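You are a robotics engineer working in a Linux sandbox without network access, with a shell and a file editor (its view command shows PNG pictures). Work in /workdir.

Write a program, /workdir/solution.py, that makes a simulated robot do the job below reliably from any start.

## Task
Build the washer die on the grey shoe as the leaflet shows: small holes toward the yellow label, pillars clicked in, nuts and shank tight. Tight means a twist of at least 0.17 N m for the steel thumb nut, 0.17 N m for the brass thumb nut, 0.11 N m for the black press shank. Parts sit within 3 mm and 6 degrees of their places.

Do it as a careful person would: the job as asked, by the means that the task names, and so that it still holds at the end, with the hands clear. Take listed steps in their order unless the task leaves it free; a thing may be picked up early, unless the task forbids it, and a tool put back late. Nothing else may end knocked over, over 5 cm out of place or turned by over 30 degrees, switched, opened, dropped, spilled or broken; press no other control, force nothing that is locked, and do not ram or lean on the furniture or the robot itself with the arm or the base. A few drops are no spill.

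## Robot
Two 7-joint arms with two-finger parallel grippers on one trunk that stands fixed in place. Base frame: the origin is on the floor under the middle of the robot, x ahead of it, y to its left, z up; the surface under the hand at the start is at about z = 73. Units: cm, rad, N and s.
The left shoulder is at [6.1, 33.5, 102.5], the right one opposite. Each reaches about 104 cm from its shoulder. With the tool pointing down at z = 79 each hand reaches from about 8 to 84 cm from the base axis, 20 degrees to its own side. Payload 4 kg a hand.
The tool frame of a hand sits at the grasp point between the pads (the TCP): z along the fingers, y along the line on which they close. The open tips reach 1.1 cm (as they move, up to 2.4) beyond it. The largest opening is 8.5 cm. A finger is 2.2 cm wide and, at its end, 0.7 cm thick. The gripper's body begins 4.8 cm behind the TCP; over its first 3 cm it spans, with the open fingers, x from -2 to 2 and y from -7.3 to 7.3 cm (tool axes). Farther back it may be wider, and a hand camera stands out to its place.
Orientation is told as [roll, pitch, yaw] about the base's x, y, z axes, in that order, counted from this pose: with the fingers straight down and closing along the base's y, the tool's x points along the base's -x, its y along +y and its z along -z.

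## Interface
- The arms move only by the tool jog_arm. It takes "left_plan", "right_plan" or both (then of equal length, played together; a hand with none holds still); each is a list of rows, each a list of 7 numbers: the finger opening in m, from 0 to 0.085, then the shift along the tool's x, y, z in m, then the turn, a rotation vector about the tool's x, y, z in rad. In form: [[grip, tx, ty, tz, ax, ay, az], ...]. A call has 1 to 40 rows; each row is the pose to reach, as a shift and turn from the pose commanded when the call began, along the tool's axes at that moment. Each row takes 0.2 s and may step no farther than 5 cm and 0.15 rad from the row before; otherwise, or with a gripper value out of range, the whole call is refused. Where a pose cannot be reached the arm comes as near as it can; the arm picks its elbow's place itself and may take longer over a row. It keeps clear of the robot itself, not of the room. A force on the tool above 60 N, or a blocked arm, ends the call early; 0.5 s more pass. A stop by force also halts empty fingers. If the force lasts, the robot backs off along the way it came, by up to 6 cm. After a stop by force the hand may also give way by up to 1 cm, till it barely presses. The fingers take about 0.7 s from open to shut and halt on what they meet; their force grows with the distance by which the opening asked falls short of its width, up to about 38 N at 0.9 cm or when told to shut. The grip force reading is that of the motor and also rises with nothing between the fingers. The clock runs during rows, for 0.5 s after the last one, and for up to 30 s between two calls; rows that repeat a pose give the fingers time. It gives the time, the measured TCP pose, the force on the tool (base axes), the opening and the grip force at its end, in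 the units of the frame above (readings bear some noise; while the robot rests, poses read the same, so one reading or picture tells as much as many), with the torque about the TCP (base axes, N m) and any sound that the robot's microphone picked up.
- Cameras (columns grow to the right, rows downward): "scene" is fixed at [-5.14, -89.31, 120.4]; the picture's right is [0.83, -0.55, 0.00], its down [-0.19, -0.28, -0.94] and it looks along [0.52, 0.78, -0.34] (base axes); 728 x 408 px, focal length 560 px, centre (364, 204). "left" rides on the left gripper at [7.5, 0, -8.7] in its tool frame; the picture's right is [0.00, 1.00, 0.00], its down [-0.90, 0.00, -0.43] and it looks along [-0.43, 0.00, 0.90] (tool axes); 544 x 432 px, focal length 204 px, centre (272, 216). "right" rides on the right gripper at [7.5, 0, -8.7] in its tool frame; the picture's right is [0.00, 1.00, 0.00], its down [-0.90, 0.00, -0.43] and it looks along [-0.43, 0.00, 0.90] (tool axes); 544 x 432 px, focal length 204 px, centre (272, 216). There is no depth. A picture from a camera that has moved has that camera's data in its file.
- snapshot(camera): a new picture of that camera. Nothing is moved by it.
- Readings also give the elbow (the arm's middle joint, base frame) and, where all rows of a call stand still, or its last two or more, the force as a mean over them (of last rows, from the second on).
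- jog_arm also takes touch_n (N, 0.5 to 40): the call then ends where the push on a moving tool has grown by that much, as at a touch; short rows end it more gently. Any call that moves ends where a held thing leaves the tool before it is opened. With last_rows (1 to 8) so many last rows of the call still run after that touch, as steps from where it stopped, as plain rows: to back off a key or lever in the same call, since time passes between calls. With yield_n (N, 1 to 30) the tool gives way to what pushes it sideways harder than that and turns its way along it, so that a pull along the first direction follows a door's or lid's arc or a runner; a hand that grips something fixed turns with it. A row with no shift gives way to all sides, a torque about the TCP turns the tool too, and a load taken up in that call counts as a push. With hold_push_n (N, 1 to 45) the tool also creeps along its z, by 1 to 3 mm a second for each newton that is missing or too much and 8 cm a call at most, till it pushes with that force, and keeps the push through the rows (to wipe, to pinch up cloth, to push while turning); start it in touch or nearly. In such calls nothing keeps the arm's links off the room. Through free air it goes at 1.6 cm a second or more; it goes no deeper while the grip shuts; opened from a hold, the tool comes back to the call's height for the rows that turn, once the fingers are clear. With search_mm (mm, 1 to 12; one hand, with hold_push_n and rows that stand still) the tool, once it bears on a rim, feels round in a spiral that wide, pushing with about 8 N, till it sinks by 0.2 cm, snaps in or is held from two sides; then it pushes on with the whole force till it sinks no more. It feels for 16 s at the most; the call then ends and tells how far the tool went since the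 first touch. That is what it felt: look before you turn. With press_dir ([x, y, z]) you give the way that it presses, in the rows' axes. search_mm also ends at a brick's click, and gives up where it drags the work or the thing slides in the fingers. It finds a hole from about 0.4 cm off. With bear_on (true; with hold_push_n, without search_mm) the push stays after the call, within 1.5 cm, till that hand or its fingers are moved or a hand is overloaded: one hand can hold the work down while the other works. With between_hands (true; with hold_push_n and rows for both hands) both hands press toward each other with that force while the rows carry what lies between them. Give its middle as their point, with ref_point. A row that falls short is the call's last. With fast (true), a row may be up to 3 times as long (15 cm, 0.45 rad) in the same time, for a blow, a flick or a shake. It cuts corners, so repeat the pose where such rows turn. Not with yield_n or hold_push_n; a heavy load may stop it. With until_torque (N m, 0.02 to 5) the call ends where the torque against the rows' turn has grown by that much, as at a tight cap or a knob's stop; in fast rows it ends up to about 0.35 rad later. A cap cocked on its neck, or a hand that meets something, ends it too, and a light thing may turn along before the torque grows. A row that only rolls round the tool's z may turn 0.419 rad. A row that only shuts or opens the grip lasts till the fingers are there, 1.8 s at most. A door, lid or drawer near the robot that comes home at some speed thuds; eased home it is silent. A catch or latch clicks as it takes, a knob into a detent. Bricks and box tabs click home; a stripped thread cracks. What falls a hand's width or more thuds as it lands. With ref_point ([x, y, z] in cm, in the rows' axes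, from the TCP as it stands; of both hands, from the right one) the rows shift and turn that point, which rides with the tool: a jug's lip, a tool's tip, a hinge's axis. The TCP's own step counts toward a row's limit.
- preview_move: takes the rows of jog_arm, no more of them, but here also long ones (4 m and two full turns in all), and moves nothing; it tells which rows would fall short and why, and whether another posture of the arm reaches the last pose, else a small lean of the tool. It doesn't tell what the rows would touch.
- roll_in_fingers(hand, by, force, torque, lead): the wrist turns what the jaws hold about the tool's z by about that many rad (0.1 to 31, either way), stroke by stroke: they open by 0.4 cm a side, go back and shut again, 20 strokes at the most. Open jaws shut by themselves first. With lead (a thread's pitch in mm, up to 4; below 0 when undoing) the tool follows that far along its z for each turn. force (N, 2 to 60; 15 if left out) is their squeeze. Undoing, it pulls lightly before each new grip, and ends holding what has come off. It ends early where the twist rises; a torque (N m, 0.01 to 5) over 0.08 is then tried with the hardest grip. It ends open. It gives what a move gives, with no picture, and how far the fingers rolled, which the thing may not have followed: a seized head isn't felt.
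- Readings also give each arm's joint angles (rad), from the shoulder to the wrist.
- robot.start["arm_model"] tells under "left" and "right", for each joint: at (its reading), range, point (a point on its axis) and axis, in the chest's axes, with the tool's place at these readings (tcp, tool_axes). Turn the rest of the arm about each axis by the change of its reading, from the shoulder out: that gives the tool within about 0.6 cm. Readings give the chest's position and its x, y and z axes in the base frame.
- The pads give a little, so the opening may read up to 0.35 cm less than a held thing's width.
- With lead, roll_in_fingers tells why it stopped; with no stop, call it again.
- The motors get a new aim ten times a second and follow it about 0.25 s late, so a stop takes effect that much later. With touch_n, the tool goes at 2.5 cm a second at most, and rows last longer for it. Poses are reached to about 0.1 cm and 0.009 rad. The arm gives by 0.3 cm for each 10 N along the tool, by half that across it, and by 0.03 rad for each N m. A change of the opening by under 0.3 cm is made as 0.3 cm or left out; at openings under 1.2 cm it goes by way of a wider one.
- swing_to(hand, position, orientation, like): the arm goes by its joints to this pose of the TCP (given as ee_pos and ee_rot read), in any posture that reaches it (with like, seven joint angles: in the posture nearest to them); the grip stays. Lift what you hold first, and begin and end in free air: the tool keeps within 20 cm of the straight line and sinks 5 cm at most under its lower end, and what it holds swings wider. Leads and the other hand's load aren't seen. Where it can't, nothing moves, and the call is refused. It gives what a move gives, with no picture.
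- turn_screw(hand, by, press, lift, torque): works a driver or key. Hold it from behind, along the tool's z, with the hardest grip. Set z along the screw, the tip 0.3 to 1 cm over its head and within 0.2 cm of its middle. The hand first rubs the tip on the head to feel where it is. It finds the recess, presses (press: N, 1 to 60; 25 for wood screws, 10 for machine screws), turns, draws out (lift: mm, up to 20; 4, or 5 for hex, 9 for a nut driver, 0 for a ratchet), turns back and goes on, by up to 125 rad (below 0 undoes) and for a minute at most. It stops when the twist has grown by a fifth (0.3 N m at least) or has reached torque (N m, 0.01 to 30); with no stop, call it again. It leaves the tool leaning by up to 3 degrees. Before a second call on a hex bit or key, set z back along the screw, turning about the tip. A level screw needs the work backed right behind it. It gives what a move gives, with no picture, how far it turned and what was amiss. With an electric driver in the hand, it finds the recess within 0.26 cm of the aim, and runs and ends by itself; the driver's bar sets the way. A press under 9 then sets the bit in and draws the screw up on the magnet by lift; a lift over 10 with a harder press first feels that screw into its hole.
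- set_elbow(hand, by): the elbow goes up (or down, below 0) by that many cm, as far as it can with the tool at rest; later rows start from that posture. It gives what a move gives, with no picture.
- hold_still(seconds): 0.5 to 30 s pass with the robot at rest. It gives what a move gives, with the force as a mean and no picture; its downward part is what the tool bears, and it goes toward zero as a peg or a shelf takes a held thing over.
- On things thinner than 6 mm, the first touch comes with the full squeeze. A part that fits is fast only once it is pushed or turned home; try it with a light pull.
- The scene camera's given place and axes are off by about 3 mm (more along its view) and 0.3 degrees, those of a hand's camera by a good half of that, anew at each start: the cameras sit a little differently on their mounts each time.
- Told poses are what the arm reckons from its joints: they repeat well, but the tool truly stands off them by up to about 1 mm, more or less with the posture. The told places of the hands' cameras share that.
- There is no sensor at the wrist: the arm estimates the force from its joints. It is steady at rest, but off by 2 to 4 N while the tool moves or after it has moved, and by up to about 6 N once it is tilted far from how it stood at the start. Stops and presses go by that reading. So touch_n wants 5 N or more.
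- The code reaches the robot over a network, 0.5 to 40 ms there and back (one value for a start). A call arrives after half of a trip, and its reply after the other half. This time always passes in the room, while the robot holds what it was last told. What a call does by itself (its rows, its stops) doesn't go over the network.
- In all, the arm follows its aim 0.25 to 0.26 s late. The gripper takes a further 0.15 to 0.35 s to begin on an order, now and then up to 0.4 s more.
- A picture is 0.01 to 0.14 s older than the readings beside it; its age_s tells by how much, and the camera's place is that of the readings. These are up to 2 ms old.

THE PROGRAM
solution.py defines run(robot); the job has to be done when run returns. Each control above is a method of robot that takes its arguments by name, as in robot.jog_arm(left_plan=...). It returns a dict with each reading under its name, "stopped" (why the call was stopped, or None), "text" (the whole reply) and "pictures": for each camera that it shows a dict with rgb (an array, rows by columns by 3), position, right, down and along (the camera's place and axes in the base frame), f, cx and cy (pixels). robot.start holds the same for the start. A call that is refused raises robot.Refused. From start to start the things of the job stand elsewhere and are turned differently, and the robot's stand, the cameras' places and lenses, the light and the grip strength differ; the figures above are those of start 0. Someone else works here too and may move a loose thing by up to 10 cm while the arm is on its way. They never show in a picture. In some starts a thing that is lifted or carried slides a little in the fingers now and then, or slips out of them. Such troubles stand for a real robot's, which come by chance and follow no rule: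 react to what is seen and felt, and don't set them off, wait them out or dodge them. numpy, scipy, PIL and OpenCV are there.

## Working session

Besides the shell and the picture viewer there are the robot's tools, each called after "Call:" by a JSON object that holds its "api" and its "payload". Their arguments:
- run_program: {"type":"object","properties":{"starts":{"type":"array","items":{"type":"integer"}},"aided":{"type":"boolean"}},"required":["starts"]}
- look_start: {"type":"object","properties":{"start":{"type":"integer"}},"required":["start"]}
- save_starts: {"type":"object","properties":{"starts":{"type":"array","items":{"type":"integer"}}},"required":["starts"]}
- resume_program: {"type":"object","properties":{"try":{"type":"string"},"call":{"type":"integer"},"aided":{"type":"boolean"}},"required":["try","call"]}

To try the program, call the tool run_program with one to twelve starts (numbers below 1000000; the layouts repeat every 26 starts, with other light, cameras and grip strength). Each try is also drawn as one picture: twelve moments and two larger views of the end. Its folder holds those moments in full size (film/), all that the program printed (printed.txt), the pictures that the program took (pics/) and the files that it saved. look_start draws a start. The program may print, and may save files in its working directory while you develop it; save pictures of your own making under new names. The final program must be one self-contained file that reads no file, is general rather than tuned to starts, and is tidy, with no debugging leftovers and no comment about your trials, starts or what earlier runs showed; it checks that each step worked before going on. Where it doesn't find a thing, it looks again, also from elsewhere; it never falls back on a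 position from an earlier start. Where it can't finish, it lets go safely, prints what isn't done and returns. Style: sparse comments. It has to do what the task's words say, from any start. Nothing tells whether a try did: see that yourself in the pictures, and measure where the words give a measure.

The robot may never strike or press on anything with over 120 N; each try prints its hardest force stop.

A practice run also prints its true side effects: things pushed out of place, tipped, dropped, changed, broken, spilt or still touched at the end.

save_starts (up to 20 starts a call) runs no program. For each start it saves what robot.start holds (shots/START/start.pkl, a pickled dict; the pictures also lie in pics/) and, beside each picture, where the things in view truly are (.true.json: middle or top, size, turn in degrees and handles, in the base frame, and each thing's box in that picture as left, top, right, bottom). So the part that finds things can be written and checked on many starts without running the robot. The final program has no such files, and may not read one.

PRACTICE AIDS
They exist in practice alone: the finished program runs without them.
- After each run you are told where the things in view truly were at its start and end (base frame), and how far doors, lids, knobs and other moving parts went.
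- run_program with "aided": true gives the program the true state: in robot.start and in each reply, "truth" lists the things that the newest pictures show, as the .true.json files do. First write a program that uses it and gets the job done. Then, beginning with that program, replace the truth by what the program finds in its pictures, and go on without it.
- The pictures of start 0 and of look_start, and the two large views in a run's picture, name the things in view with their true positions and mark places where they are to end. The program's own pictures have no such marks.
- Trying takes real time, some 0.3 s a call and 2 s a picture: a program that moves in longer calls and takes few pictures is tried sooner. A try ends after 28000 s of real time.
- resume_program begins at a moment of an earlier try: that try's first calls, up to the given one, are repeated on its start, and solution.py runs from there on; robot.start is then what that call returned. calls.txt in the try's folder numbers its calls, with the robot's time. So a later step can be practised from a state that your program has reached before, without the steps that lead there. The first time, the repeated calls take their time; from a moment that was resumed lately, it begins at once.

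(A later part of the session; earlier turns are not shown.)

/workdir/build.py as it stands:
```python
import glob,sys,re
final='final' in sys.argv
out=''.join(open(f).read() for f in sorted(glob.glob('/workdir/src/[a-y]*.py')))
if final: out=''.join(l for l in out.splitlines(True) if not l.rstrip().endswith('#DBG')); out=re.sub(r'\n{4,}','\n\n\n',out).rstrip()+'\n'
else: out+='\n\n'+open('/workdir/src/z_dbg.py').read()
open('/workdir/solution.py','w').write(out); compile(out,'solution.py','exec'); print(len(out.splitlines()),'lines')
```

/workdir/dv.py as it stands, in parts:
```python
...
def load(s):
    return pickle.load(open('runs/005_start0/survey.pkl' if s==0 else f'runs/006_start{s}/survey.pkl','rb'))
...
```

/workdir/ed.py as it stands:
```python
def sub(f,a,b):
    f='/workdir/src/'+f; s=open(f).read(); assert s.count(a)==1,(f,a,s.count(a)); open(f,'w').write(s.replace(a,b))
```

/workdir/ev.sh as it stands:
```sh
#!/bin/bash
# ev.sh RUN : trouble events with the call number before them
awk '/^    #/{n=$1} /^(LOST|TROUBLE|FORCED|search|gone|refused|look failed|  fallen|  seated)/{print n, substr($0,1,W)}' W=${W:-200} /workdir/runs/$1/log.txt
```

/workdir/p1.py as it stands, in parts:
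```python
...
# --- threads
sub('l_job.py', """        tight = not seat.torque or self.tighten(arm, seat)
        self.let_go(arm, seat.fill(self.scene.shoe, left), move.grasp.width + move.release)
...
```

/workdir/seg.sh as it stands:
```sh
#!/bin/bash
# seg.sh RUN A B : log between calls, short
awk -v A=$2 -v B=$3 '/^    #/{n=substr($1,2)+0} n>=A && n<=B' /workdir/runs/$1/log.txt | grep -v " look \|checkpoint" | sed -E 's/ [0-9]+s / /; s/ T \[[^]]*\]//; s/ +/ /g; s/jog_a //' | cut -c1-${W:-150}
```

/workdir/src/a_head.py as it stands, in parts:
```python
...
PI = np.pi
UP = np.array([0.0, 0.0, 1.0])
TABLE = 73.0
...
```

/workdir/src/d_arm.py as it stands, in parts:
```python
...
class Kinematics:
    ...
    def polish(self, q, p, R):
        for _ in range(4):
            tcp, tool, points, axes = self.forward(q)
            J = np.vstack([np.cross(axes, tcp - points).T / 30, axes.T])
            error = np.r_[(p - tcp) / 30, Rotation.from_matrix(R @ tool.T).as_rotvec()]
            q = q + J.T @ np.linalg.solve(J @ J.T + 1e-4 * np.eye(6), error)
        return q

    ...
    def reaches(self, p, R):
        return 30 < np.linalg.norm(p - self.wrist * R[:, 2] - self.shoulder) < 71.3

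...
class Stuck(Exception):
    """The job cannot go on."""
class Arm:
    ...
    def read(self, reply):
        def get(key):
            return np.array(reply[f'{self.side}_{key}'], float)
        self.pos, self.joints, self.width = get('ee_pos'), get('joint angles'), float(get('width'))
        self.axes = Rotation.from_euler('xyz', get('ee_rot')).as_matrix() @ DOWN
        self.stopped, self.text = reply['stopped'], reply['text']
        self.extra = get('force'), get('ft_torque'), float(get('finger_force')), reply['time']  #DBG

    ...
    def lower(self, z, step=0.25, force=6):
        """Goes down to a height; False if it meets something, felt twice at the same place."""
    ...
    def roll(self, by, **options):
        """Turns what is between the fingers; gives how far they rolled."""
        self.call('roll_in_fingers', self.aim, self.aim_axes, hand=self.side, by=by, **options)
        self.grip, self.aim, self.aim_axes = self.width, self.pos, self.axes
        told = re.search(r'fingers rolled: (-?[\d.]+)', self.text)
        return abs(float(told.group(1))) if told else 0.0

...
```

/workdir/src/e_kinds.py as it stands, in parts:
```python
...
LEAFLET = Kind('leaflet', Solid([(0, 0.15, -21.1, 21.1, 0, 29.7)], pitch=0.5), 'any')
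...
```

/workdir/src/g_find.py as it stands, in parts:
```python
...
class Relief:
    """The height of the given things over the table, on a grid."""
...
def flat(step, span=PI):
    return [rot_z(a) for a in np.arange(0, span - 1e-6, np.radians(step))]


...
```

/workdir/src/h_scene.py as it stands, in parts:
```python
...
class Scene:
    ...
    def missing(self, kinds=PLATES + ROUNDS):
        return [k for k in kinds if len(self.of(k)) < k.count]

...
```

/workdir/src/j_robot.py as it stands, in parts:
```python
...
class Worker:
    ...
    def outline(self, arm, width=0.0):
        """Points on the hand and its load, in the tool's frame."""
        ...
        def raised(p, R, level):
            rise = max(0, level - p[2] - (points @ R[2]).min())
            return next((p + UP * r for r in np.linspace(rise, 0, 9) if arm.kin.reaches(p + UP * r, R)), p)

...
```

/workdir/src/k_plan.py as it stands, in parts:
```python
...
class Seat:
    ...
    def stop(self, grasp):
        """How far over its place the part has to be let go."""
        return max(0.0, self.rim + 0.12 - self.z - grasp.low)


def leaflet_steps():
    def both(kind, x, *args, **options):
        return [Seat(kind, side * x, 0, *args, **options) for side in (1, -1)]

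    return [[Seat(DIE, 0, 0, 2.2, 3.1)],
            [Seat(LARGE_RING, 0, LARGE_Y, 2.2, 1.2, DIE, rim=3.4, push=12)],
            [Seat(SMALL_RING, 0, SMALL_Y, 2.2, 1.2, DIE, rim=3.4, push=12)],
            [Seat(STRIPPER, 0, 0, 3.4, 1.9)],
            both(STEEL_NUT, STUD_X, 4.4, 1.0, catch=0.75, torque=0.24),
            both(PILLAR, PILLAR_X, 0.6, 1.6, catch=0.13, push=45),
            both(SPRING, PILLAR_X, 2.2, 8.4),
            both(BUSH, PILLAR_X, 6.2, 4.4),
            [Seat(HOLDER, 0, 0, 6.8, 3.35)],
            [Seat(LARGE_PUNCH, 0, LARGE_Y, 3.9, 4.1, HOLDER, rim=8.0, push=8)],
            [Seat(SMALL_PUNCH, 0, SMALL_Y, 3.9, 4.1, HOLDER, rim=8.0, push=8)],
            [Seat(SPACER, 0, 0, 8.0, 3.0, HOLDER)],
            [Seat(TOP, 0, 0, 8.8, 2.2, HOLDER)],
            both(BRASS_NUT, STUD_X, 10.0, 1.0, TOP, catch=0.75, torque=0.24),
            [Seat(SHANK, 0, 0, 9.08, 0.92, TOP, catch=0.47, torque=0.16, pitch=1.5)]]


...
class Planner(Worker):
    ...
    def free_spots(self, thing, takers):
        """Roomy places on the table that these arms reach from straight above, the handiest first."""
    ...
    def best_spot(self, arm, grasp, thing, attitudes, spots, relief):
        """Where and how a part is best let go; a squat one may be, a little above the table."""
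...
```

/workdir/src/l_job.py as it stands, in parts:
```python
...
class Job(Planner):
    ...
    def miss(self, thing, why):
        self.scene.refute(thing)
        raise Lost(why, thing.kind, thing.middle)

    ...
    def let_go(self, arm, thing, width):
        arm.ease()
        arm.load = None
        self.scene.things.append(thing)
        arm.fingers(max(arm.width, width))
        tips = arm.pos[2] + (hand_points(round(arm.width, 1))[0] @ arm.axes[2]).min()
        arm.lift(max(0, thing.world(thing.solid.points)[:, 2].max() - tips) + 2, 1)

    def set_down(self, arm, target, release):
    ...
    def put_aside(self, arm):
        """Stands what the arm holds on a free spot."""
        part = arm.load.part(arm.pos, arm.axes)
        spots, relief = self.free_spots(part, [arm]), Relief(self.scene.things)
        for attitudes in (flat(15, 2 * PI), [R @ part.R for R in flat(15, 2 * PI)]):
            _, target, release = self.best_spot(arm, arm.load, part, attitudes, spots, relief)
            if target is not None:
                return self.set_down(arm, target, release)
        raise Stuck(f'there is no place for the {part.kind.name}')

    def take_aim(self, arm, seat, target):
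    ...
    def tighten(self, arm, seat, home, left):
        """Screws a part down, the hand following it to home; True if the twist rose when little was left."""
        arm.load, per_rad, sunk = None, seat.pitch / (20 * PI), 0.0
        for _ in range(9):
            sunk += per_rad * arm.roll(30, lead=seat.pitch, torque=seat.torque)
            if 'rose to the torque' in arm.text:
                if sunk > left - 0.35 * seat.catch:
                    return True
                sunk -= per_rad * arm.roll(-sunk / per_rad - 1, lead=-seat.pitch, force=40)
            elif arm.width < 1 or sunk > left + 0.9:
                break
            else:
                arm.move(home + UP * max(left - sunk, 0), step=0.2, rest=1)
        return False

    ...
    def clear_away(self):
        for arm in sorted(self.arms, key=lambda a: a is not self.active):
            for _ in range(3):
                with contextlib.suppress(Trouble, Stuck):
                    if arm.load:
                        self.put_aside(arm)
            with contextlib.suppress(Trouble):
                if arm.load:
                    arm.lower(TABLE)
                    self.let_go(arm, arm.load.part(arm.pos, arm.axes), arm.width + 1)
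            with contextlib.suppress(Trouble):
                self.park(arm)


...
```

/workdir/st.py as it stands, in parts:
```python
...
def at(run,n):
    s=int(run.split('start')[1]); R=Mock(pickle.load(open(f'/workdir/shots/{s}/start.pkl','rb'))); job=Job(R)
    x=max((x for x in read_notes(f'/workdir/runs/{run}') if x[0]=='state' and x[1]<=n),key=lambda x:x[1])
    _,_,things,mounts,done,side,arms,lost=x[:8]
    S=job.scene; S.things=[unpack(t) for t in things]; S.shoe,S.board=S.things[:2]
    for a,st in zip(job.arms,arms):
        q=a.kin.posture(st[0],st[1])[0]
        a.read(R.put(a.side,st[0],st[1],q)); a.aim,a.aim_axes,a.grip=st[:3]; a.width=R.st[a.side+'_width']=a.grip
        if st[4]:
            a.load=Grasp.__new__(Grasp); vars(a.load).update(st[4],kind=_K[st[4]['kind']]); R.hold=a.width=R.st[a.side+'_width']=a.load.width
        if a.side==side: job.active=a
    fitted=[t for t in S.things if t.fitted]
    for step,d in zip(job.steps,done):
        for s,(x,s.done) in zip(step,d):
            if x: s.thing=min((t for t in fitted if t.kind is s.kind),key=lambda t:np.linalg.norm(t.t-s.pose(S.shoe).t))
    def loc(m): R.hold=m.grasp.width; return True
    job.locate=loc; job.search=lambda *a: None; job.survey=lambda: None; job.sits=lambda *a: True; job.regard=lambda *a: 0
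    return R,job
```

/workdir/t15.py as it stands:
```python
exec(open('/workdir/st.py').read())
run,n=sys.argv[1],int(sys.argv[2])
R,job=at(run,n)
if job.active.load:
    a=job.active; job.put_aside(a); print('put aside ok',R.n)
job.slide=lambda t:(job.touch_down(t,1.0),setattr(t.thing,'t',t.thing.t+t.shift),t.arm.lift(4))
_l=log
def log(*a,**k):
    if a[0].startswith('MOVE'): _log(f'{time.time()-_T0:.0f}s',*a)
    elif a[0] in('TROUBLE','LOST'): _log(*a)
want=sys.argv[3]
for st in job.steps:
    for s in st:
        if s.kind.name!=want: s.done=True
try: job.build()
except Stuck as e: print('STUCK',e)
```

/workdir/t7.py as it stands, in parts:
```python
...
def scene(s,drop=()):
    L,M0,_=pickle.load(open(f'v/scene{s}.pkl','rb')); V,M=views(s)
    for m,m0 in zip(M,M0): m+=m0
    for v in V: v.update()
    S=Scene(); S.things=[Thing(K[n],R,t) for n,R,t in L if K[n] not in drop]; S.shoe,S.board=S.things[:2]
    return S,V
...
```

Call:
{"api": "resume_program", "payload": {"try": "020_start44", "call": 334, "aided": true}}

```text
start 44: the program ran to its end; ended at 1330 s after 57 calls; force stops 0; side effects: none; picture: runs/021_start44/film.png
truly, at the start (base frame, cm): steel die plate middle [53.2, 33.3, 73.6], turned -83.0 degrees; small die ring middle [55.7, -21.9, 74.5], turned -71.0 degrees; large die ring middle [89.9, -20.5, 73.6], turned -31.0 degrees; blue stripper plate middle [52.4, 53.1, 73.5], turned -85.0 degrees; long punch plate middle [67.7, 39.0, 75.1], turned 79.0 degrees; green spacer plate middle [68.2, 8.7, 73.4], turned -16.0 degrees; red top plate middle [36.2, 32.0, 73.6], turned -88.0 degrees; small round punch middle [59.8, -27.0, 76.3], turned -124.0 degrees; large round punch middle [70.1, 7.5, 76.2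], turned 67.0 degrees; yellow die spring middle [70.0, -36.0, 75.0], turned -140.0 degrees; brass guide bush middle [37.5, -12.3, 75.0], turned -11.0 degrees; yellow die spring middle [45.6, -2.5, 75.0], turned 176.0 degrees; brass guide bush middle [50.6, -7.5, 75.9], turned -163.0 degrees; steel thumb nut middle [46.7, 2.5, 73.7], turned 170.0 degrees; brass thumb nut middle [52.0, -29.8, 74.2], turned 136.0 degrees; guide pillar middle [70.0, -5.0, 78.9], turned -90.0 degrees
truly, at the end (base frame, cm): steel die plate middle [57.2, 14.0, 75.8], turned -90.0 degrees; small die ring middle [55.9, 13.9, 75.8], turned -117.0 degrees; blue stripper plate middle [57.2, 14.0, 76.9], turned -90.0 degrees; long punch plate middle [67.7, 39.0, 75.1], turned 79.0 degrees; green spacer plate middle [68.2, 8.7, 73.4], turned -16.0 degrees; red top plate middle [36.2, 32.0, 73.6], turned -88.0 degrees; small round punch middle [59.8, -27.0, 76.3], turned -124.0 degrees; large round punch middle [70.1, 7.5, 76.2], turned 67.0 degrees; yellow die spring middle [70.0, -36.0, 75.0], turned -140.0 degrees; brass guide bush middle [37.5, -12.3, 75.0], turned -11.0 degrees; yellow die spring middle [45.6, -2.5, 75.0], turned 176.0 degrees; brass guide bush middle [50.6, -7.5, 75.9], turned -163.0 degrees; steel thumb nut middle [57.2, 18.0, 78.1], turned 107.0 degrees; brass thumb nut middle [52.0, -29.8, 74.2], turned 136.0 degrees; guide pillar middle [70.0, -5.0, 78.9], turned -90.0 degrees; steel thumb nut middle [57.2, 10.0, 78.1], turned 40.0 degrees
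start [{'name': 'steel thumb nut', 'centre': [57.2, 18.0, 78.1], 'size': [2.4, 2.4, 1.4], 'yaw': 109.0, 'tilt': 0, 'foot_top_z': [77.4, 78.8]}]
-1.0 0.1 fingers rolled: -0.279 | strokes: 2 | stopped: the twist at the wrist rose to the torque asked for [{'yaw': 111.0}]
-1.0 0.14 fingers rolled: -0.995 | strokes: 3 [{'yaw': 168.0}]
-1.0 0.17 fingers rolled: -0.995 | strokes: 1 [{'yaw': -135.0}]
-1.0 0.2 fingers rolled: -0.995 | strokes: 1 [{'yaw': -78.0}]
-1.0 0.24 fingers rolled: -0.995 | strokes: 1 [{'yaw': -20.0}]
-1.0 0.4 fingers rolled: -0.995 | strokes: 1 [{'yaw': 38.0}]
3 0.09 fingers rolled: 3.002 | strokes: 2 [{'yaw': -134.0}]
3 0.13 fingers rolled: 1.99 | strokes: 3 | stopped: the twist at the wrist rose to the torque asked for [{'yaw': 112.0}]
3 0.17 fingers rolled: 0.017 | strokes: 2 | stopped: the twist at the wrist rose to the torque asked for [{'yaw': 111.0}]
3 0.2 fingers rolled: 0.035 | strokes: 2 | stopped: the twist at the wrist rose to the torque asked for [{'yaw': 109.0}]
3 0.24 fingers rolled: 0.017 | strokes: 2 | stopped: the twist at the wrist rose to the torque asked for [{'yaw': 109.0}]
3 0.24 fingers rolled: 3.002 | strokes: 3 [{'yaw': 108.0}]
3 0.3 fingers rolled: 0.035 | strokes: 2 | stopped: the twist at the wrist rose to the torque asked for [{'yaw': 108.0}]
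3 0.4 fingers rolled: 3.002 | strokes: 3 [{'yaw': 108.0}]
3 0.5 fingers rolled: 3.002 | strokes: 3 [{'yaw': 107.0}]
3 0.7 fingers rolled: 3.002 | strokes: 3 [{'yaw': 107.0}]
3 1.0 fingers rolled: 3.002 | strokes: 2 [{'yaw': 107.0}]
```

```bash
cd /workdir && python3 - <<'E'
from ed import sub
sub('l_job.py', """            sunk += per_rad * arm.roll(30, lead=seat.pitch, torque=seat.torque)
""", """            margin = 1.42 if sunk < left + 0.1 else 1.15  # a weak grip slips before the higher twist
            sunk += per_rad * arm.roll(30, lead=seat.pitch, torque=margin * seat.torque)
""")
s=open('src/k_plan.py').read().replace('torque=0.24','torque=0.17').replace('torque=0.16','torque=0.11'); open('src/k_plan.py','w').write(s)
E
python3 build.py
```

```text
2320 lines
```

Call:
{"api": "resume_program", "payload": {"try": "020_start44", "call": 334, "aided": true}}

```text
start 44: the program ran to its end; ended at 1681 s after 312 calls; force stops 0; side effects: none; picture: runs/022_start44/film.png
truly, at the start (base frame, cm): steel die plate middle [53.2, 33.3, 73.6], turned -83.0 degrees; small die ring middle [55.7, -21.9, 74.5], turned -71.0 degrees; large die ring middle [89.9, -20.5, 73.6], turned -31.0 degrees; blue stripper plate middle [52.4, 53.1, 73.5], turned -85.0 degrees; long punch plate middle [67.7, 39.0, 75.1], turned 79.0 degrees; green spacer plate middle [68.2, 8.7, 73.4], turned -16.0 degrees; red top plate middle [36.2, 32.0, 73.6], turned -88.0 degrees; small round punch middle [59.8, -27.0, 76.3], turned -124.0 degrees; large round punch middle [70.1, 7.5, 76.2], turned 67.0 degrees; yellow die spring middle [70.0, -36.0, 75.0], turned -140.0 degrees; brass guide bush middle [37.5, -12.3, 75.0], turned -11.0 degrees; yellow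 die spring middle [45.6, -2.5, 75.0], turned 176.0 degrees; brass guide bush middle [50.6, -7.5, 75.9], turned -163.0 degrees; steel thumb nut middle [46.7, 2.5, 73.7], turned 170.0 degrees; brass thumb nut middle [52.0, -29.8, 74.2], turned 136.0 degrees; guide pillar middle [70.0, -5.0, 78.9], turned -90.0 degrees
truly, at the end (base frame, cm): 
Stopped: the large punch went wrong too often
Not done: large punch, small punch, spacer plate, top plate, brass thumb nut, brass thumb nut, press shank
```

```bash
cd /workdir; W=140 bash ev.sh 022_start44 | head -20; ./seg.sh 022_start44 334 348 | cut -c1-200; tail -80 runs/022_start44/log.txt | grep -v checkpoint | cut -c1-170 | uniq | head -30
```

```text
#447 LOST the die spring was not between the fingers
#456 search 15 [<die spring [ 63.08 -33.5   75.  ] tilt 0 yaw -0.0 s 0.78>] missing []
#465 LOST the die spring slipped out
#473 search 15 [<die spring [ 67.58 -32.33  74.22] tilt 90 yaw -87.9 s 0.78>] missing []
#617 LOST the large punch slipped out
#630   fallen [<large punch [69.15 13.68 74.18] tilt 92 yaw -114.1 s 0.49>, <large punch [69.08 13.78 74.2 ] tilt 80 yaw 69.9 s 0.45>, <large pun
#630   seated? [<large punch [58.12 13.92 79.53] tilt 0 yaw -90.0 s 0.20>]
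#630 search 15 [<large punch [69.28 13.73 74.08] tilt 86 yaw 72.5 s 0.52>] missing []
#639 TROUBLE no clear way for the left arm
#639 TROUBLE no clear way for the left arm
#639 TROUBLE no clear way for the left arm
#639 TROUBLE no clear way for the left arm
#639 TROUBLE no clear way for the left arm
#639 TROUBLE no clear way for the left arm
#639 TROUBLE no clear way for the left arm
#639 TROUBLE no clear way for the left arm
#639 TROUBLE no clear way for the left arm
#639 TROUBLE no clear way for the left arm
#639 TROUBLE no clear way for the left arm
#639 TROUBLE no clear way for the left arm
 #335 l [57.09 18. 83.14] F [ 0.2 -0.6 -1.3] w 3.28 t 1063 
 #336 l swing [57.27 9.89 84.46] F [ 1.5 -0.9 -1.5] w 3.28 t 1065 
 #337 l {'touch_n': 6} [57.18 9.88 80.17] F [ 1.2 -0.8 -0.3] w 3.28 t 1069 
 #338 l roll_ {'by': 30, 'lead': 1.25, 'torque': 0.2414} [57.1 9.98 80.15] F [ 0.8 -1.8 -1.6] w 3.6 t 1083 fingers rolled: 0.716 | strokes: 2 | stoppe
 #339 l [57.1 9.98 80.15] F [ 0.8 -1.9 -1.4] w 3.6 t 1084 
 #340 l [57.11 9.98 83.14] F [-0.1 -1.9 -0.6] w 3.6 t 1085 
 #341 l [57.12 10.01 83.1 ] F [ 0.9 -2.3 -0.5] w 8.52 t 1087 
 sits steel thumb nut [-0.05 0.02 -0.01] tilt 1.95 agr 0.85
MOVE <guide pillar [ 70. -10.02 78.9 ] tilt 0 yaw 0.0 s 0.64> right seat cost 0.46 slant 0 across 0 low 6.5 play 1.8
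 #343 l swing [45.55 28.01 91.59] F [ 0.4 -1.3 -1.5] w 8.52 t 1091 
 #344 l swing [ 34.04 45.97 100. ] F [ 1. -1.4 -0.5] w 8.52 t 1094 
 #345 r [ 34. -46.01 99.97] F [ 1.6 -0.3 -2.2] w 5.68 t 1096 
 #346 r swing [ 51.97 -28.01 94.64] F [ 1.6 -1.6 -1.8] w 5.68 t 1100 
 #347 r swing [ 69.99 -10.05 89.24] F [ 1.4 -0.9 -1.2] w 5.68 t 1103 
 seen <guide pillar [70.02 -9.97 78.9 ] tilt 0 yaw 0.0 s 0.60> moved [ 0.02 0.05 -0. ]
    #627 look left [57.95 21.17 98.99]
    #628 517s l swing  [58.25 13.86 90.36] F [ 0.6 -1.8 -0.9] T [ 0.17 -0.03 -0.14] w 8.52 t 1618 
    #629 520s l swing  [58.36 14.14 90.37] F [ 0.2 -0.5 -1.3] T [-0.25 -0.07 -0.15] w 8.52 t 1625 
    #630 look left [52.96  8.85 99.04]
  fallen [<large punch [69.15 13.68 74.18] tilt 92 yaw -114.1 s 0.49>, <large punch [69.08 13.78 74.2 ] tilt 80 yaw 69.9 s 0.45>, <large punch [69.16 13.79 74.2 ] tilt 10
  seated? [<large punch [58.12 13.92 79.53] tilt 0 yaw -90.0 s 0.20>]
search 15 [<large punch [69.28 13.73 74.08] tilt 86 yaw 72.5 s 0.52>] missing []
faint [] missing []
MOVE <large punch [69.28 13.73 74.08] tilt 86 yaw 72.5 s 0.52> left <large punch [42.   12.   75.44] tilt 0 yaw 90.0 s 0.00> cost 3.74 slant 0.68 across -0.7 low 1.69 pla
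    #631 550s l jog_a  [58.36 14.14 90.38] F [ 0.2 -0.5 -1.3] T [-0.24 -0.05 -0.15] w 5.85 t 1646 
    #632 551s l swing  [64.08 14.79 86.46] F [ 0.3 -1.4 -0.6] T [-0.2  -0.23 -0.23] w 5.85 t 1648 
    #633 552s l swing  [69.8  15.35 82.52] F [ 0.5 -1.3 -1.4] T [-0.42 -0.14 -0.22] w 5.85 t 1649 
    #634 look left [70.31 16.41 93.95]
  seen <large punch [69.24 13.73 74.08] tilt 86 yaw 69.0 s 0.59> moved [-0.04 -0.   -0.  ]
    #635 554s l jog_a  [69.79 15.29 78.56] F [ 0.  -0.9 -1.4] T [-0.39 -0.08 -0.22] w 3.64 t 1651 
    #636 555s l jog_a {'touch_n': 6} [69.85 15.31 76.09] F [ 0.5 -1.3 -0.6] T [-0.34 -0.23 -0.15] w 3.64 t 1653 
    #637 556s l jog_a  [69.88 15.29 76.25] F [-0.2 -1.   2. ] T [-0.41 -0.17 -0.27] w 1.77 t 1654 
  gripped 1.77 off [ 0.1  -0.04 -0.1 ]
    #638 look left [70.42 16.34 87.66]
    #639 558s l jog_a  [69.92 15.32 78.8 ] F [ 1.  -1.9 -2.9] T [-0.34 -0.03 -0.45] w 1.77 t 1656 
TROUBLE no clear way for the left arm
    #640 581s l jog_a {'touch_n': 6} [69.85 15.24 76.26] F [-0.5 -0.4 -0.4] T [-0.22 -0.31 -0.06] w 1.77 t 1670 stopped in row 13 (left hand): touch
    #641 582s l jog_a {'touch_n': 6} [69.83 15.25 76.26] F [-0.5 -0.6 -0.3] T [-0.27 -0.22 -0.1 ] w 1.77 t 1671 stopped in row 4 (left hand): touch
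    #642 583s l jog_a  [69.83 15.25 76.26] F [-0.1 -0.5 -0.7] T [-0.29 -0.19 -0.1 ] w 2.81 t 1673 
    #643 584s l jog_a  [69.87 15.32 79.79] F [ 0.7 -1.  -1.7] T [-0.43 -0.1  -0.27] w 2.81 t 1674 
    #644 586s l swing  [51.9  30.68 89.92] F [ 2.6 -1.4 -1.3] T [-0.27 -0.06 -0.34] w 2.81 t 1678 
    #645 587s l swing  [ 34.01  45.96 100.  ] F [ 2.1 -0.2 -1.5] T [-0.17  0.   -0.13] w 2.81 t 1681 
    #646 588s r swing  [ 34.   -45.99 100.02] F [ 1.5 -0.1 -0.7] T [ 0.1   0.38 -0.01] w 3.4 t 1681 
```

View /workdir/runs/022_start44/film.png

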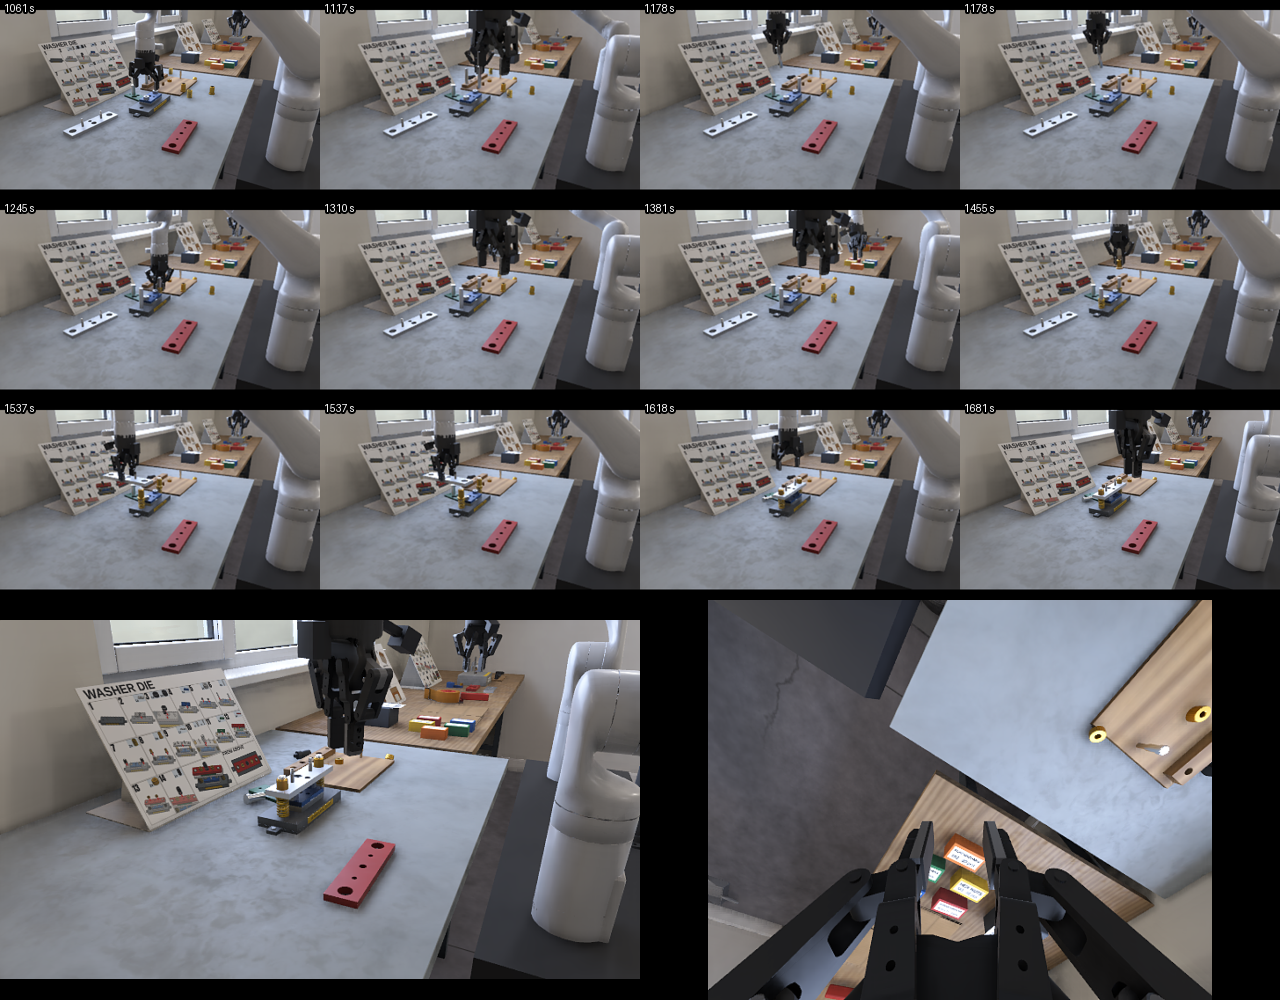

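```bash
cd /workdir && sed -n '1,/def look_at/p' src/j_robot.py; sed -n '1,39p;/^def stances/,$p' src/i_grasp.py
```

```text
# ---------------------------------------------------------------- moving and looking

class Worker:
    """Moves the arms clear of the known things and keeps the scene up to date."""

    def __init__(self, robot):
        self.arms = [Arm(robot, 'left'), Arm(robot, 'right')]
        self.active = None
        self.scene = Scene()

    def use(self, arm):
        if self.active not in (None, arm):
            self.park(self.active)
        self.active = arm

    def park(self, arm):
        self.go(arm, vec(34, 46 * arm.kin.sign, 100), tool_axes(arm.kin.sign))

    def outline(self, arm, width=0.0):
        """Points on the hand and its load, in the tool's frame."""
        points = np.vstack(hand_points(round(max(arm.width, arm.grip, width), 1)))[::2]
        if arm.load:
            part = arm.load.part(np.zeros(3), np.eye(3))
            edges = part.world(part.solid.points)
            points = np.vstack([points, edges, edges - arm.load.slack * arm.axes[2]])
        return points

    def shortfall(self, points, p, R, gap):
        """How much higher these points of a tool have to be to keep a gap over everything."""
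        world = points @ R.T + p
        return max(0.0, (Relief(self.scene.things).at(world, 0.6) + gap - world[:, 2]).max())

    def open_hand(self, arm, width=OPEN):
        """Sets the empty fingers, first rising as far as they need for it."""
        if abs(arm.width - width) > 0.5:
            points = np.vstack([self.outline(arm), self.outline(arm, width)])
            rise = self.shortfall(points, arm.pos, arm.axes, 0.6)
            if rise:
                arm.lift(rise + 0.2)
            arm.fingers(width)

    def go(self, arm, p, R):
        """Rises, swings over and comes down, no higher than is needed to clear everything."""
        points, relief = self.outline(arm), Relief(self.scene.things)
        unseen = [k for k in self.scene.missing() if not (arm.load and arm.load.kind is k)]
        levels = [z for z in (3.5, 7.2, 12.7, 17, 24) if all(z > k.height + 1.5 for k in unseen)]

        def raised(p, R, level):
            rise = max(0, level - p[2] - (points @ R[2]).min())
            return next((p + UP * r for r in np.linspace(rise, 0, 9) if arm.kin.reaches(p + UP * r, R)), p)

        def clearance(q0, legs):
            gap = np.inf
            for _, _, q1 in legs:
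                for share in np.linspace(0, 1, 3 + int(np.abs(q1 - q0).max() / 0.06)):
                    tcp, tool = arm.kin.forward(q0 + share * (q1 - q0))[:2]
                    world = points @ tool.T + tcp
                    gap = min(gap, (world[:, 2] - relief.at(world, 1.0)).min())
                q0 = q1
            return gap

        def drawn_in(p, R, q, by, level):
            """A stop nearer to the shoulder, where a stretched arm can rise higher."""
            p = raised(p + by * unit((arm.kin.shoulder - p) * (1, 1, 0)), R, level)
            return p, R, arm.kin.polish(arm.kin.polish(q, p, R), p, R)

        best = 0.3, None, None
        for inset, level, via in itertools.product((0, 9, 18), TABLE + vec(*levels), (False, True)):
            start, end = raised(arm.aim, arm.aim_axes, level), raised(p, R, level)
            q0, q1 = arm.kin.polish(arm.joints, start, arm.aim_axes), arm.kin.posture(end, R, arm.joints)[0]
            if q1 is None:
                continue
            ends = (start, arm.aim_axes, q0), (end, R, arm.kin.polish(q1, end, R))
            a, b = (drawn_in(*stop, inset, level) if inset and np.hypot(*(stop[0] - arm.kin.shoulder)[:2]) > 55
                    else stop for stop in ends)
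            q = (a[2] + b[2]) / 2
            inner = [a] * (a is not ends[0]) + [drawn_in((a[0] + b[0]) / 2, arm.kin.forward(q)[1], q, 8, level + 2)] * via
            inner += [b] * (b is not ends[1])
            if not all(arm.kin.reaches(*stop[:2]) and arm.kin.within(stop[2]) for stop in inner):
                continue
            stops = [ends[0], *inner, ends[1]]
            legs = [leg for a, b in zip(stops, stops[1:]) for leg in arm.legs(a[0], a[2], *b)]
            gap = clearance(q0, legs)
            if gap > best[0] + 0.1 * bool(best[2]):
                best = gap, start, legs
            if gap > 1.3:
                break
        _, start, legs = best
        if legs is None:
            raise Trouble(f'no clear way for the {arm.side} arm')
        if start[2] > arm.aim[2] + 0.2:
            arm.lift(start[2] - arm.pos[2], 3)
        for leg in legs:
            arm.swing(*leg)
        if arm.aim[2] > p[2] + 0.2:
            arm.move(p, step=3)

    def viewpoint(self, arm, point, distance, headings, relief):
        """The best clear pose from which the arm's camera looks down on a point: cost, place, axes."""
        options = []
        for heading, lean in itertools.product(headings, (0, -0.25, -0.5, -0.8, 0.25, 0.5)):
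            R = tool_axes(heading, lean)
            ray = R @ vec(-0.34, 0, 0.94)
            p = point - distance * ray - R @ CAMERA
            if arm.kin.reaches(p + UP, R):
                options.append((abs(lean) + 3 * (1 + ray[2]), p, R))
        best = np.inf, None, None
        for cost, p, R in sorted(options, key=lambda o: o[0]):
            world = np.vstack(hand_points(OPEN)) @ R.T + p
            if cost < best[0] and (world[:, 2] - relief.at(world, 1.5)).min() > 1.8:
                cost += 0.2 * arm.kin.posture(p, R, arm.joints)[1]
                best = min(best, (cost, p, R), key=lambda o: o[0])
        return best

    def look_at(self, point, distance=19, arms=None, heading=None):
# ---------------------------------------------------------------- grasps

SPINS = np.arange(24) * PI / 12
MOST_LEAN = 1.0


def box_points(box, pitch):
    sides = [np.linspace(a, b, int(np.ceil(abs(b - a) / pitch)) + 1) for a, b in np.reshape(box, (3, 2))]
    p = np.stack(np.meshgrid(*sides), -1).reshape(-1, 3)
    return p[((p == p.min(0)) | (p == p.max(0))).any(1)]


@functools.lru_cache(None)
def hand_points(width):
    """Points on the fingers and on the rest of the hand, in the tool's frame."""
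    y, tip = width / 2, tip_length(width)
    fingers = [(-1.1, 1.1, y, y + 0.7, tip - 0.6, tip), (-1.1, 1.1, y, y + 1.3, tip - 3.9, tip - 0.6)]
    body = [(-1.4, 1.4, y + 0.5, y + 3.1, tip - 5.5, tip - 3.9), (-1.9, 1.9, 0, y / 2 + 5, -7.8, -4.8),
            (-1.9, 1.9, 4, 7.1, -9.8, -6.3), (-3.8, 3.8, 0, 3.8, -14, -7.8), (6.3, 9.9, 0, 2.3, -12, -8.1),
            (-5.3, -3, 0, 2, -12, -8.5)]
    wrist = [(-4.7, 4.7, 0, 4.7, -36, -14), (4.7, 8, 0, 4.5, -20, -16)]
    halves = ([box_points(b, 0.35) for b in fingers],
              [box_points(b, 0.9) for b in body] + [box_points(b, 2.4) for b in wrist])
    return [np.vstack(half + [p * (1, -1, 1) for p in half]) for half in halves]


def room(p, R, widths, relief):
    """The margin that the hand keeps when it comes straight down to a pose; 0 if it would touch."""
    fingers, body = (np.vstack([hand_points(round(w, 1))[k] for w in widths]) @ R.T + p for k in (0, 1))
    kept = 0
    for margin in (0.12, 0.35, 0.7):
        if (fingers[:, 2] < relief.at(fingers, margin) + 0.1).any():
            break
        if (body[:, 2] < relief.at(body, margin + 0.4) + 0.4).any():
            break
        kept = margin
    return kept


def stances(thing):
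    """The poses of a part that are the same to look at; in the first its y axis is level."""
    if not thing.kind.round:
        return [thing.spun(a) for a in ((0, PI) if thing.kind is TOP else (0,))]
    ends = [thing, thing.reversed()] if thing.kind.two_ended else [thing]
    ends = [t for t in ends if t.R[2, 2] > -0.5 or not t.kind.two_ended]
    return [t.spun(a + (np.arctan2(t.R[2, 1], t.R[2, 0]) if abs(t.R[2, 2]) < 0.999 else -t.yaw))
            for t in ends for a in SPINS]


def best_stance(arm, grasp, poses, relief, rise, play):
    """Of a part's poses the one at which the arm holds it best: cost, pose, room for the fingers."""
    best = np.inf, None, 0
    for pose in poses:
        p, R = grasp.on(pose)
        if R[2, 2] > -np.cos(MOST_LEAN) or abs(R[2, 1]) > 0.55:
            continue
        if not (arm.kin.reaches(p, R) and arm.kin.reaches(p + UP * rise, R)):
            continue
        cost, gap = np.inf, 0
        for wider in play:
            margin = room(p, R, (grasp.width, min(OPEN, grasp.width + wider)), relief)
            if margin:
                cost, gap = min((cost, gap), (2.5 * (0.7 - margin) + 0.6 * (play[0] - wider) + 4 * abs(R[2, 1]), wider))
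            if margin == 0.7:
                break
        if cost < best[0]:
            low, comfort = arm.kin.posture(p, R)
            high, more = arm.kin.posture(p + UP * rise, R, low)
            cost += 0.5 * (comfort + more)
            if cost < best[0] and np.abs(low - high).max() < 1.0:
                best = cost, pose, gap
    return best
```

```bash
cd /workdir && sed -i "s#shots/{s}/start.pkl#shots/{s%26 if s%26<25 else 0}/start.pkl#" st.py && cat > t17.py <<'E'
exec(open('/workdir/st.py').read())
R,job=at('022_start44',639)
a=job.active; print(a.pos,a.axes,a.joints,a.load.slack)
pts=job.outline(a); rel=Relief(job.scene.things)
print([t for t in job.scene.things if t.kind is LEAFLET], job.scene.missing())
for dz in (0,2,4,6,8,10,12,16,20):
    w=pts@a.axes.T+a.pos+UP*dz; g=w[:,2]-rel.at(w,1.0); i=g.argmin(); print(dz,a.kin.reaches(a.pos+UP*dz,a.axes),round(g.min(),2),pts[i],w[i], round((w[:,2]-rel.at(w,0.3)).min(),2))
E
python3 t17.py; grep -n "def reaches" -A8 src/d_arm.py; grep -n "def polish" -A14 src/d_arm.py; grep -n "class Relief" -A40 src/*.py | cut -d- -f3- 
```

```text
   !! joint/ reach left [69.84 15.3  78.75] [ 0.09  1.47  0.81  0.42 -1.51  1.84 -4.15]
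[69.84 15.3  78.75] [[-0.24 -0.93 -0.26]
 [-0.64  0.36 -0.68]
 [ 0.73  0.   -0.68]] [ 0.09  1.47  0.81  0.42 -1.51  1.84 -4.15] 2.5414564983367804
[<leaflet [85.11 15.07 86.21] tilt 28 yaw -2.5 s 0.60>] [<__main__.Kind object at 0x7f6a8c3bab10>]
0 False -0.83 [-1.46 -0.    6.91] [68.39 11.51 72.97] -0.83
2 False 1.17 [-1.46 -0.    6.91] [68.39 11.51 74.97] 1.17
4 False 3.17 [-1.46 -0.    6.91] [68.39 11.51 76.97] 3.17
6 False 5.17 [-1.46 -0.    6.91] [68.39 11.51 78.97] 5.17
8 False 7.17 [-1.46 -0.    6.91] [68.39 11.51 80.97] 7.17
10 False 9.17 [-1.46 -0.    6.91] [68.39 11.51 82.97] 9.17
12 False 11.17 [-1.46 -0.    6.91] [68.39 11.51 84.97] 11.17
16 False 15.17 [-1.46 -0.    6.91] [68.39 11.51 88.97] 15.17
20 False 19.17 [-1.46 -0.    6.91] [68.39 11.51 92.97] 19.17
51:    def reaches(self, p, R):
52-        return 30 < np.linalg.norm(p - self.wrist * R[:, 2] - self.shoulder) < 71.3
53-
54-    def posture(self, p, R, near=None):
55-        """The most comfortable joint angles for a pose and their cost; None if out of reach."""
56-        line = p - self.wrist * R[:, 2] - self.shoulder
57-        d = np.linalg.norm(line)
58-        if not self.reaches(p, R):
59-            return None, np.inf
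40:    def polish(self, q, p, R):
41-        for _ in range(4):
42-            tcp, tool, points, axes = self.forward(q)
43-            J = np.vstack([np.cross(axes, tcp - points).T / 30, axes.T])
44-            error = np.r_[(p - tcp) / 30, Rotation.from_matrix(R @ tool.T).as_rotvec()]
45-            q = q + J.T @ np.linalg.solve(J @ J.T + 1e-4 * np.eye(6), error)
46-        return q
47-
48-    def within(self, q):
49-        return bool(np.all((q > self.range[:, 0] + 0.05) & (q < self.range[:, 1] - 0.05)))
50-
51-    def reaches(self, p, R):
52-        return 30 < np.linalg.norm(p - self.wrist * R[:, 2] - self.shoulder) < 71.3
53-
54-    def posture(self, p, R, near=None):
src/g_find.py:8:class Relief:
    """The height of the given things over the table, on a grid."""

    LOW = vec(5, -85)

    def __init__(self, things):
        grid = np.full((1360, 880), TABLE, np.float32)
        lumps = [thing.world(lump) for thing in things for lump in thing.solid.lumps]
        for p in sorted(lumps, key=lambda p: p[:, 2].max()):
            outline = cv2.convexHull(np.round((p[:, :2] - self.LOW) / CELL * 16).astype(np.int32))
            cv2.fillConvexPoly(grid, outline, max(TABLE, p[:, 2].max()), shift=4)
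        self.grids = {0: grid}

    def at(self, p, margin=0.0):
        """The greatest height within the margin of each point."""
        n = int(round(margin / CELL))
        if n not in self.grids:
            self.grids[n] = cv2.dilate(self.grids[0], cv2.getStructuringElement(cv2.MORPH_ELLIPSE, (2 * n + 1,) * 2))
        i = np.clip(np.round((p[..., :2] - self.LOW) / CELL).astype(int), 0, (879, 1359))
        return self.grids[n][i[..., 1], i[..., 0]]

    def patch(self, low, size):
        i, j = np.round((low - self.LOW) / CELL).astype(int)
        return self.grids[0][j:j + size[1], i:i + size[0]].copy()


def mark_known(views, things):
    """Marks the edges of these things in the pictures, so that they count for no other."""
    for view in views:
        view.known[:] = 0
        for thing in things:
            if np.linalg.norm(view.eye - thing.middle) < 45 + thing.solid.radius:
                p, t = seen_edges(thing, view)
                ends = view.project(p[:, None] + t[:, None] * vec(-1, 1)[:, None] * thing.solid.pitch * 0.8)
                cv2.polylines(view.known, list(np.round(ends).astype(np.int32)), False, 1, 2)


class Plan:
    """The pictures' edges, laid together on level planes over a rectangle of the table."""

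    def __init__(self, views, low, high, spread=1):
```

```bash
cd /workdir && python3 - <<'E'
from ed import sub
sub('d_arm.py', """    def reaches(self, p, R):
        return 30 < np.linalg.norm(p - self.wrist * R[:, 2] - self.shoulder) < 71.3

    def posture(self, p, R, near=None):""", """    def reaches(self, p, R, stretch=0.0):
        return 30 - stretch < np.linalg.norm(p - self.wrist * R[:, 2] - self.shoulder) < 71.3 + stretch

    def posture(self, p, R, near=None, stretch=0.0):""")
sub('d_arm.py', "        if not self.reaches(p, R):\n", "        if not self.reaches(p, R, stretch):\n")
sub('j_robot.py', """            return next((p + UP * r for r in np.linspace(rise, 0, 9) if arm.kin.reaches(p + UP * r, R)), p)
""", """            higher = p + np.outer(np.linspace(rise, 0, 9), UP)
            return next((q for q in higher if arm.kin.reaches(q, R, stretch)), p)
""")
sub('j_robot.py', """            start, end = raised(arm.aim, arm.aim_axes, level), raised(p, R, level)
            q0, q1 = arm.kin.polish(arm.joints, start, arm.aim_axes), arm.kin.posture(end, R, arm.joints)[0]
""", """            stretch = 0.8 * bool(inset)
            start, end = raised(arm.aim, arm.aim_axes, level), raised(p, R, level)
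            q0, q1 = arm.kin.polish(arm.joints, start, arm.aim_axes), arm.kin.posture(end, R, arm.joints, stretch)[0]
""")
sub('j_robot.py', "arm.kin.reaches(*stop[:2]) and", "arm.kin.reaches(*stop[:2], stretch) and")
sub('l_job.py', """        \"\"\"Stands what the arm holds on a free spot.\"\"\"
        part = arm.load.part(arm.pos, arm.axes)
        spots, relief = self.free_spots(part, [arm]), Relief(self.scene.things)
        for attitudes in (flat(15, 2 * PI), [R @ part.R for R in flat(15, 2 * PI)]):
            _, target, release = self.best_spot(arm, arm.load, part, attitudes, spots, relief)
            if target is not None:
                return self.set_down(arm, target, release)
        raise Stuck(f'there is no place for the {part.kind.name}')
""", """        \"\"\"Stands or lays what the arm holds on a free spot, or failing that on whatever is below it.\"\"\"
        for upright in (True, True, False, False):
            part = arm.load.part(arm.pos, arm.axes)
            attitudes = [R if upright else R @ part.R for R in flat(15, 2 * PI)]
            spots, relief = self.free_spots(part, [arm]), Relief(self.scene.things)
            _, target, release = self.best_spot(arm, arm.load, part, attitudes, spots, relief)
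            try:
                if target is not None:
                    return self.set_down(arm, target, release)
            except Trouble:
                if not arm.load:
                    raise
        arm.lower(TABLE)
        part = arm.load.part(arm.pos, arm.axes)
        self.let_go(arm, part, arm.width + 1)
        self.miss(part, 'found no free place')
""")
sub('l_job.py', """            for _ in range(3):
                with contextlib.suppress(Trouble, Stuck):
                    if arm.load:
                        self.put_aside(arm)
            with contextlib.suppress(Trouble):
                if arm.load:
                    arm.lower(TABLE)
                    self.let_go(arm, arm.load.part(arm.pos, arm.axes), arm.width + 1)
""", """            with contextlib.suppress(Trouble):
                if arm.load:
                    self.put_aside(arm)
""")
E
python3 build.py; cat mock3.py; sed -n 1,60p mock.py; python3 t15.py 022_start44 639 "large punch" | cut -c1-170
```

```text
2325 lines
# planner on fallen poses
from mock import *
import mock
E=pickle.load(open('episodes.pkl','rb'))
def state(i):
    e=E[i]; st=[x for x in read_notes('runs/'+e['run']) if x[0]=='state' and x[1]==e['n0']][-1]
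    R,job=mk(int(e['run'].split('start')[1])); S=job.scene; S.things=[unpack(t) for t in st[2]]; S.shoe,S.board=S.things[:2]
    kind=K[e['kind']]; seats=[q for s in job.steps for q in s if q.kind is kind and not any(t.fitted and t.kind is kind and np.linalg.norm(t.t-q.pose(S.shoe).t)<.3 for t in S.things)]
    return job,kind,seats,e
def show(tag,job,kind,seats,R,mid):
    t=Thing(kind,R,vec(*mid)-R@kind.solid.middle); job.scene.things.append(t); t0=time.time(); m=job.next_move(seats)
    print(tag,kind.name,np.round(mid,1),f'{time.time()-t0:.0f}s',m and (m.thing is t,m.arm.side,round(m.cost,1),round(m.grasp.slant,2),'up',round(m.stance.middle[2]-t.middle[2],2),'seat' if m.seat else f'tilt {np.degrees(m.target.tilt):.0f}'))
    job.scene.things.remove(t)
if __name__=='__main__':
    for i,tilt,z in ((53,32,76.3),(53,32,76.2),(35,90,76.4),(6,20,79.45)):
        job,kind,seats,e=state(i)
        for a in (0,1,2.3): show(f'{i} {a}',job,kind,seats,rot_z(a)@rot_y(np.radians(tilt)),(*e['truth']['centre'][:2],z))
    g=np.random.default_rng(0); job,_,_,e=state(59)
    for kind in (PILLAR,BUSH,LARGE_PUNCH,SMALL_PUNCH,SHANK):
        seats=[q for s in job.steps for q in s if q.kind is kind]; job.scene.things=[t for t in job.scene.things if t.kind is not kind]
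        for n in range(5):
            while 1:
                R=rot_z(g.uniform(0,7))@(kind.lying if n<4 else rot_y(PI)); mid=vec(g.uniform(25,80),g.uniform(-50,50),TABLE+((kind.solid.middle-kind.solid.points)@R[2]).max())
                if not clash(Thing(kind,R,mid-R@kind.solid.middle),job.scene.things): break
            show(n,job,kind,seats,R,mid)
import sys,glob,pickle,time
for f in sorted(glob.glob('/workdir/src/[a-y]*.py'))+['/workdir/src/z_dbg.py']: exec(compile(open(f).read(),f,'exec'))
K={k.name:k for k in PLATES+ROUNDS+(SHOE,BOARD,LEAFLET)}
class Mock:
    class Refused(Exception): pass
    def __init__(s,start):
        s.start=start; s.st=dict(start); s.st['text']=''; s.kin={x:Kinematics(start,x) for x in ('left','right')}
        s.P={x:(np.array(start[x+'_ee_pos'],float),Rotation.from_euler('xyz',start[x+'_ee_rot']).as_matrix()@DOWN) for x in s.kin}
        s.hold=0; s.n=0
    def put(s,x,p,R,q=None):
        s.n+=1
        s.P[x]=p,R; s.st[x+'_ee_pos']=p; s.st[x+'_ee_rot']=Rotation.from_matrix(R@DOWN).as_euler('xyz')
        q0=np.array(s.st[x+'_joint angles']) if q is None else np.array(q)
        q=s.kin[x].polish(s.kin[x].polish(q0,p,R),p,R)
        if not s.kin[x].within(q) or not s.kin[x].reaches(p,R): print('   !! joint/ reach',x,p,q)
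        s.st[x+'_joint angles']=q; return dict(s.st)
    def swing_to(s,hand,position,orientation,like): return s.put(hand,np.array(position),Rotation.from_euler('xyz',orientation).as_matrix()@DOWN,like)
    def jog_arm(s,left_plan=None,right_plan=None,**o):
        x='left' if left_plan else 'right'; rows=np.array(left_plan or right_plan); p,R=s.P[x]
        d=np.diff(np.vstack([np.zeros(7),rows]),axis=0)
        assert len(rows)<=40 and np.linalg.norm(d[:,1:4],axis=1).max()<=.05 and np.linalg.norm(d[:,4:],axis=1).max()<=.15
        r=rows[-1]; s.st[x+'_width']=max(r[0]*100,s.hold if r[0]==0 else 0)
        s.st['text']='snap' if o.get('hold_push_n') else ''
        if o.get('touch_n') and r[0]==0 and not s.hold: r[1:4]*=.5
        return s.put(x,p+R@r[1:4]*100,R@turn(r[4:]))
    def roll_in_fingers(s,hand,**o): r=dict(s.st); r['text']='fingers rolled: 40 rose to the torque'; return r
    def snapshot(s,camera):
        p,R=s.P[camera]
        return {'pictures':{camera:dict(rgb=np.full((432,544,3),128,np.uint8),position=p+R@CAMERA,right=R@vec(0,1,0),down=R@vec(-.9,0,-.43),along=R@vec(-.43,0,.9),f=204,cx=272,cy=216)}}
def trace(*a): pass
def note_view(*a): pass
def checkpoint(*a): pass
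_log=log
def log(*a,**k):
    if a[0] in('MOVE','TROUBLE','LOST','look failed'): _log(f'{time.time()-_T0:.0f}s',*a,**k)
def forced_drop(*a): pass
def note(*a): pass
def mk(s):
    R=Mock(pickle.load(open(f'shots/{s}/start.pkl','rb'))); job=Job(R)
    L,M0,_=pickle.load(open(f'v/scene{s}.pkl','rb')); S=job.scene
    S.things=[Thing(K[n],r,t) for n,r,t in L]; S.shoe,S.board=S.things[:2]
    def loc(m): R.hold=m.grasp.width; return True
    job.locate=loc; job.search=lambda *a: None; job.survey=lambda: None; job.sits=lambda *a: True; job.regard=lambda *a: 0
    job.active=job.arms[1]
    return R,job
if __name__=='__main__':
  for s in map(int,sys.argv[1:]):
    R,job=mk(s); print('START',s,job.scene.shoe,[k.name for k in job.scene.missing()])
    for a in job.arms: job.park(a)
    while 1:
        try: job.build(); break
        except Stuck as e:
            print('   STUCK',e); job.active.load=None
            next(x for st in job.steps for x in st if not x.done).done=True
    job.clear_away()
    print('calls',R.n)
   !! joint/ reach left [69.84 15.3  78.75] [ 0.09  1.47  0.81  0.42 -1.51  1.84 -4.15]
   !! joint/ reach left [69.84 15.3  73.  ] [ 0.07  1.57  0.81  0.36 -1.53  1.79 -4.14]
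   !! joint/ reach left [69.84 15.3  73.  ] [ 0.07  1.57  0.81  0.36 -1.53  1.79 -4.14]
   !! joint/ reach left [69.84 15.3  76.6 ] [ 0.08  1.5   0.81  0.41 -1.52  1.82 -4.14]Traceback (most recent call last):
  File "/workdir/t15.py", line 5, in <module>
    a=job.active; job.put_aside(a); print('put aside ok',R.n)
                  ~~~~~~~~~~~~~^^^
  File "/workdir/src/l_job.py", line 145, in put_aside
    self.miss(part, 'found no free place')
    ~~~~~~~~~^^^^^^^^^^^^^^^^^^^^^^^^^^^^^
  File "/workdir/src/l_job.py", line 42, in miss
    raise Lost(why, thing.kind, thing.middle)
Lost: the large punch found no free place
```

Call:
{"api": "save_starts", "payload": {"starts": [44,39,50,25]}}

```text
shots/44: start.pkl, pics/000_scene.true.json, pics/000_right.true.json, pics/000_left.true.json
shots/39: start.pkl, pics/000_scene.true.json, pics/000_right.true.json, pics/000_left.true.json
shots/50: start.pkl, pics/000_scene.true.json, pics/000_right.true.json, pics/000_left.true.json
shots/25: start.pkl, pics/000_scene.true.json, pics/000_right.true.json, pics/000_left.true.json
```

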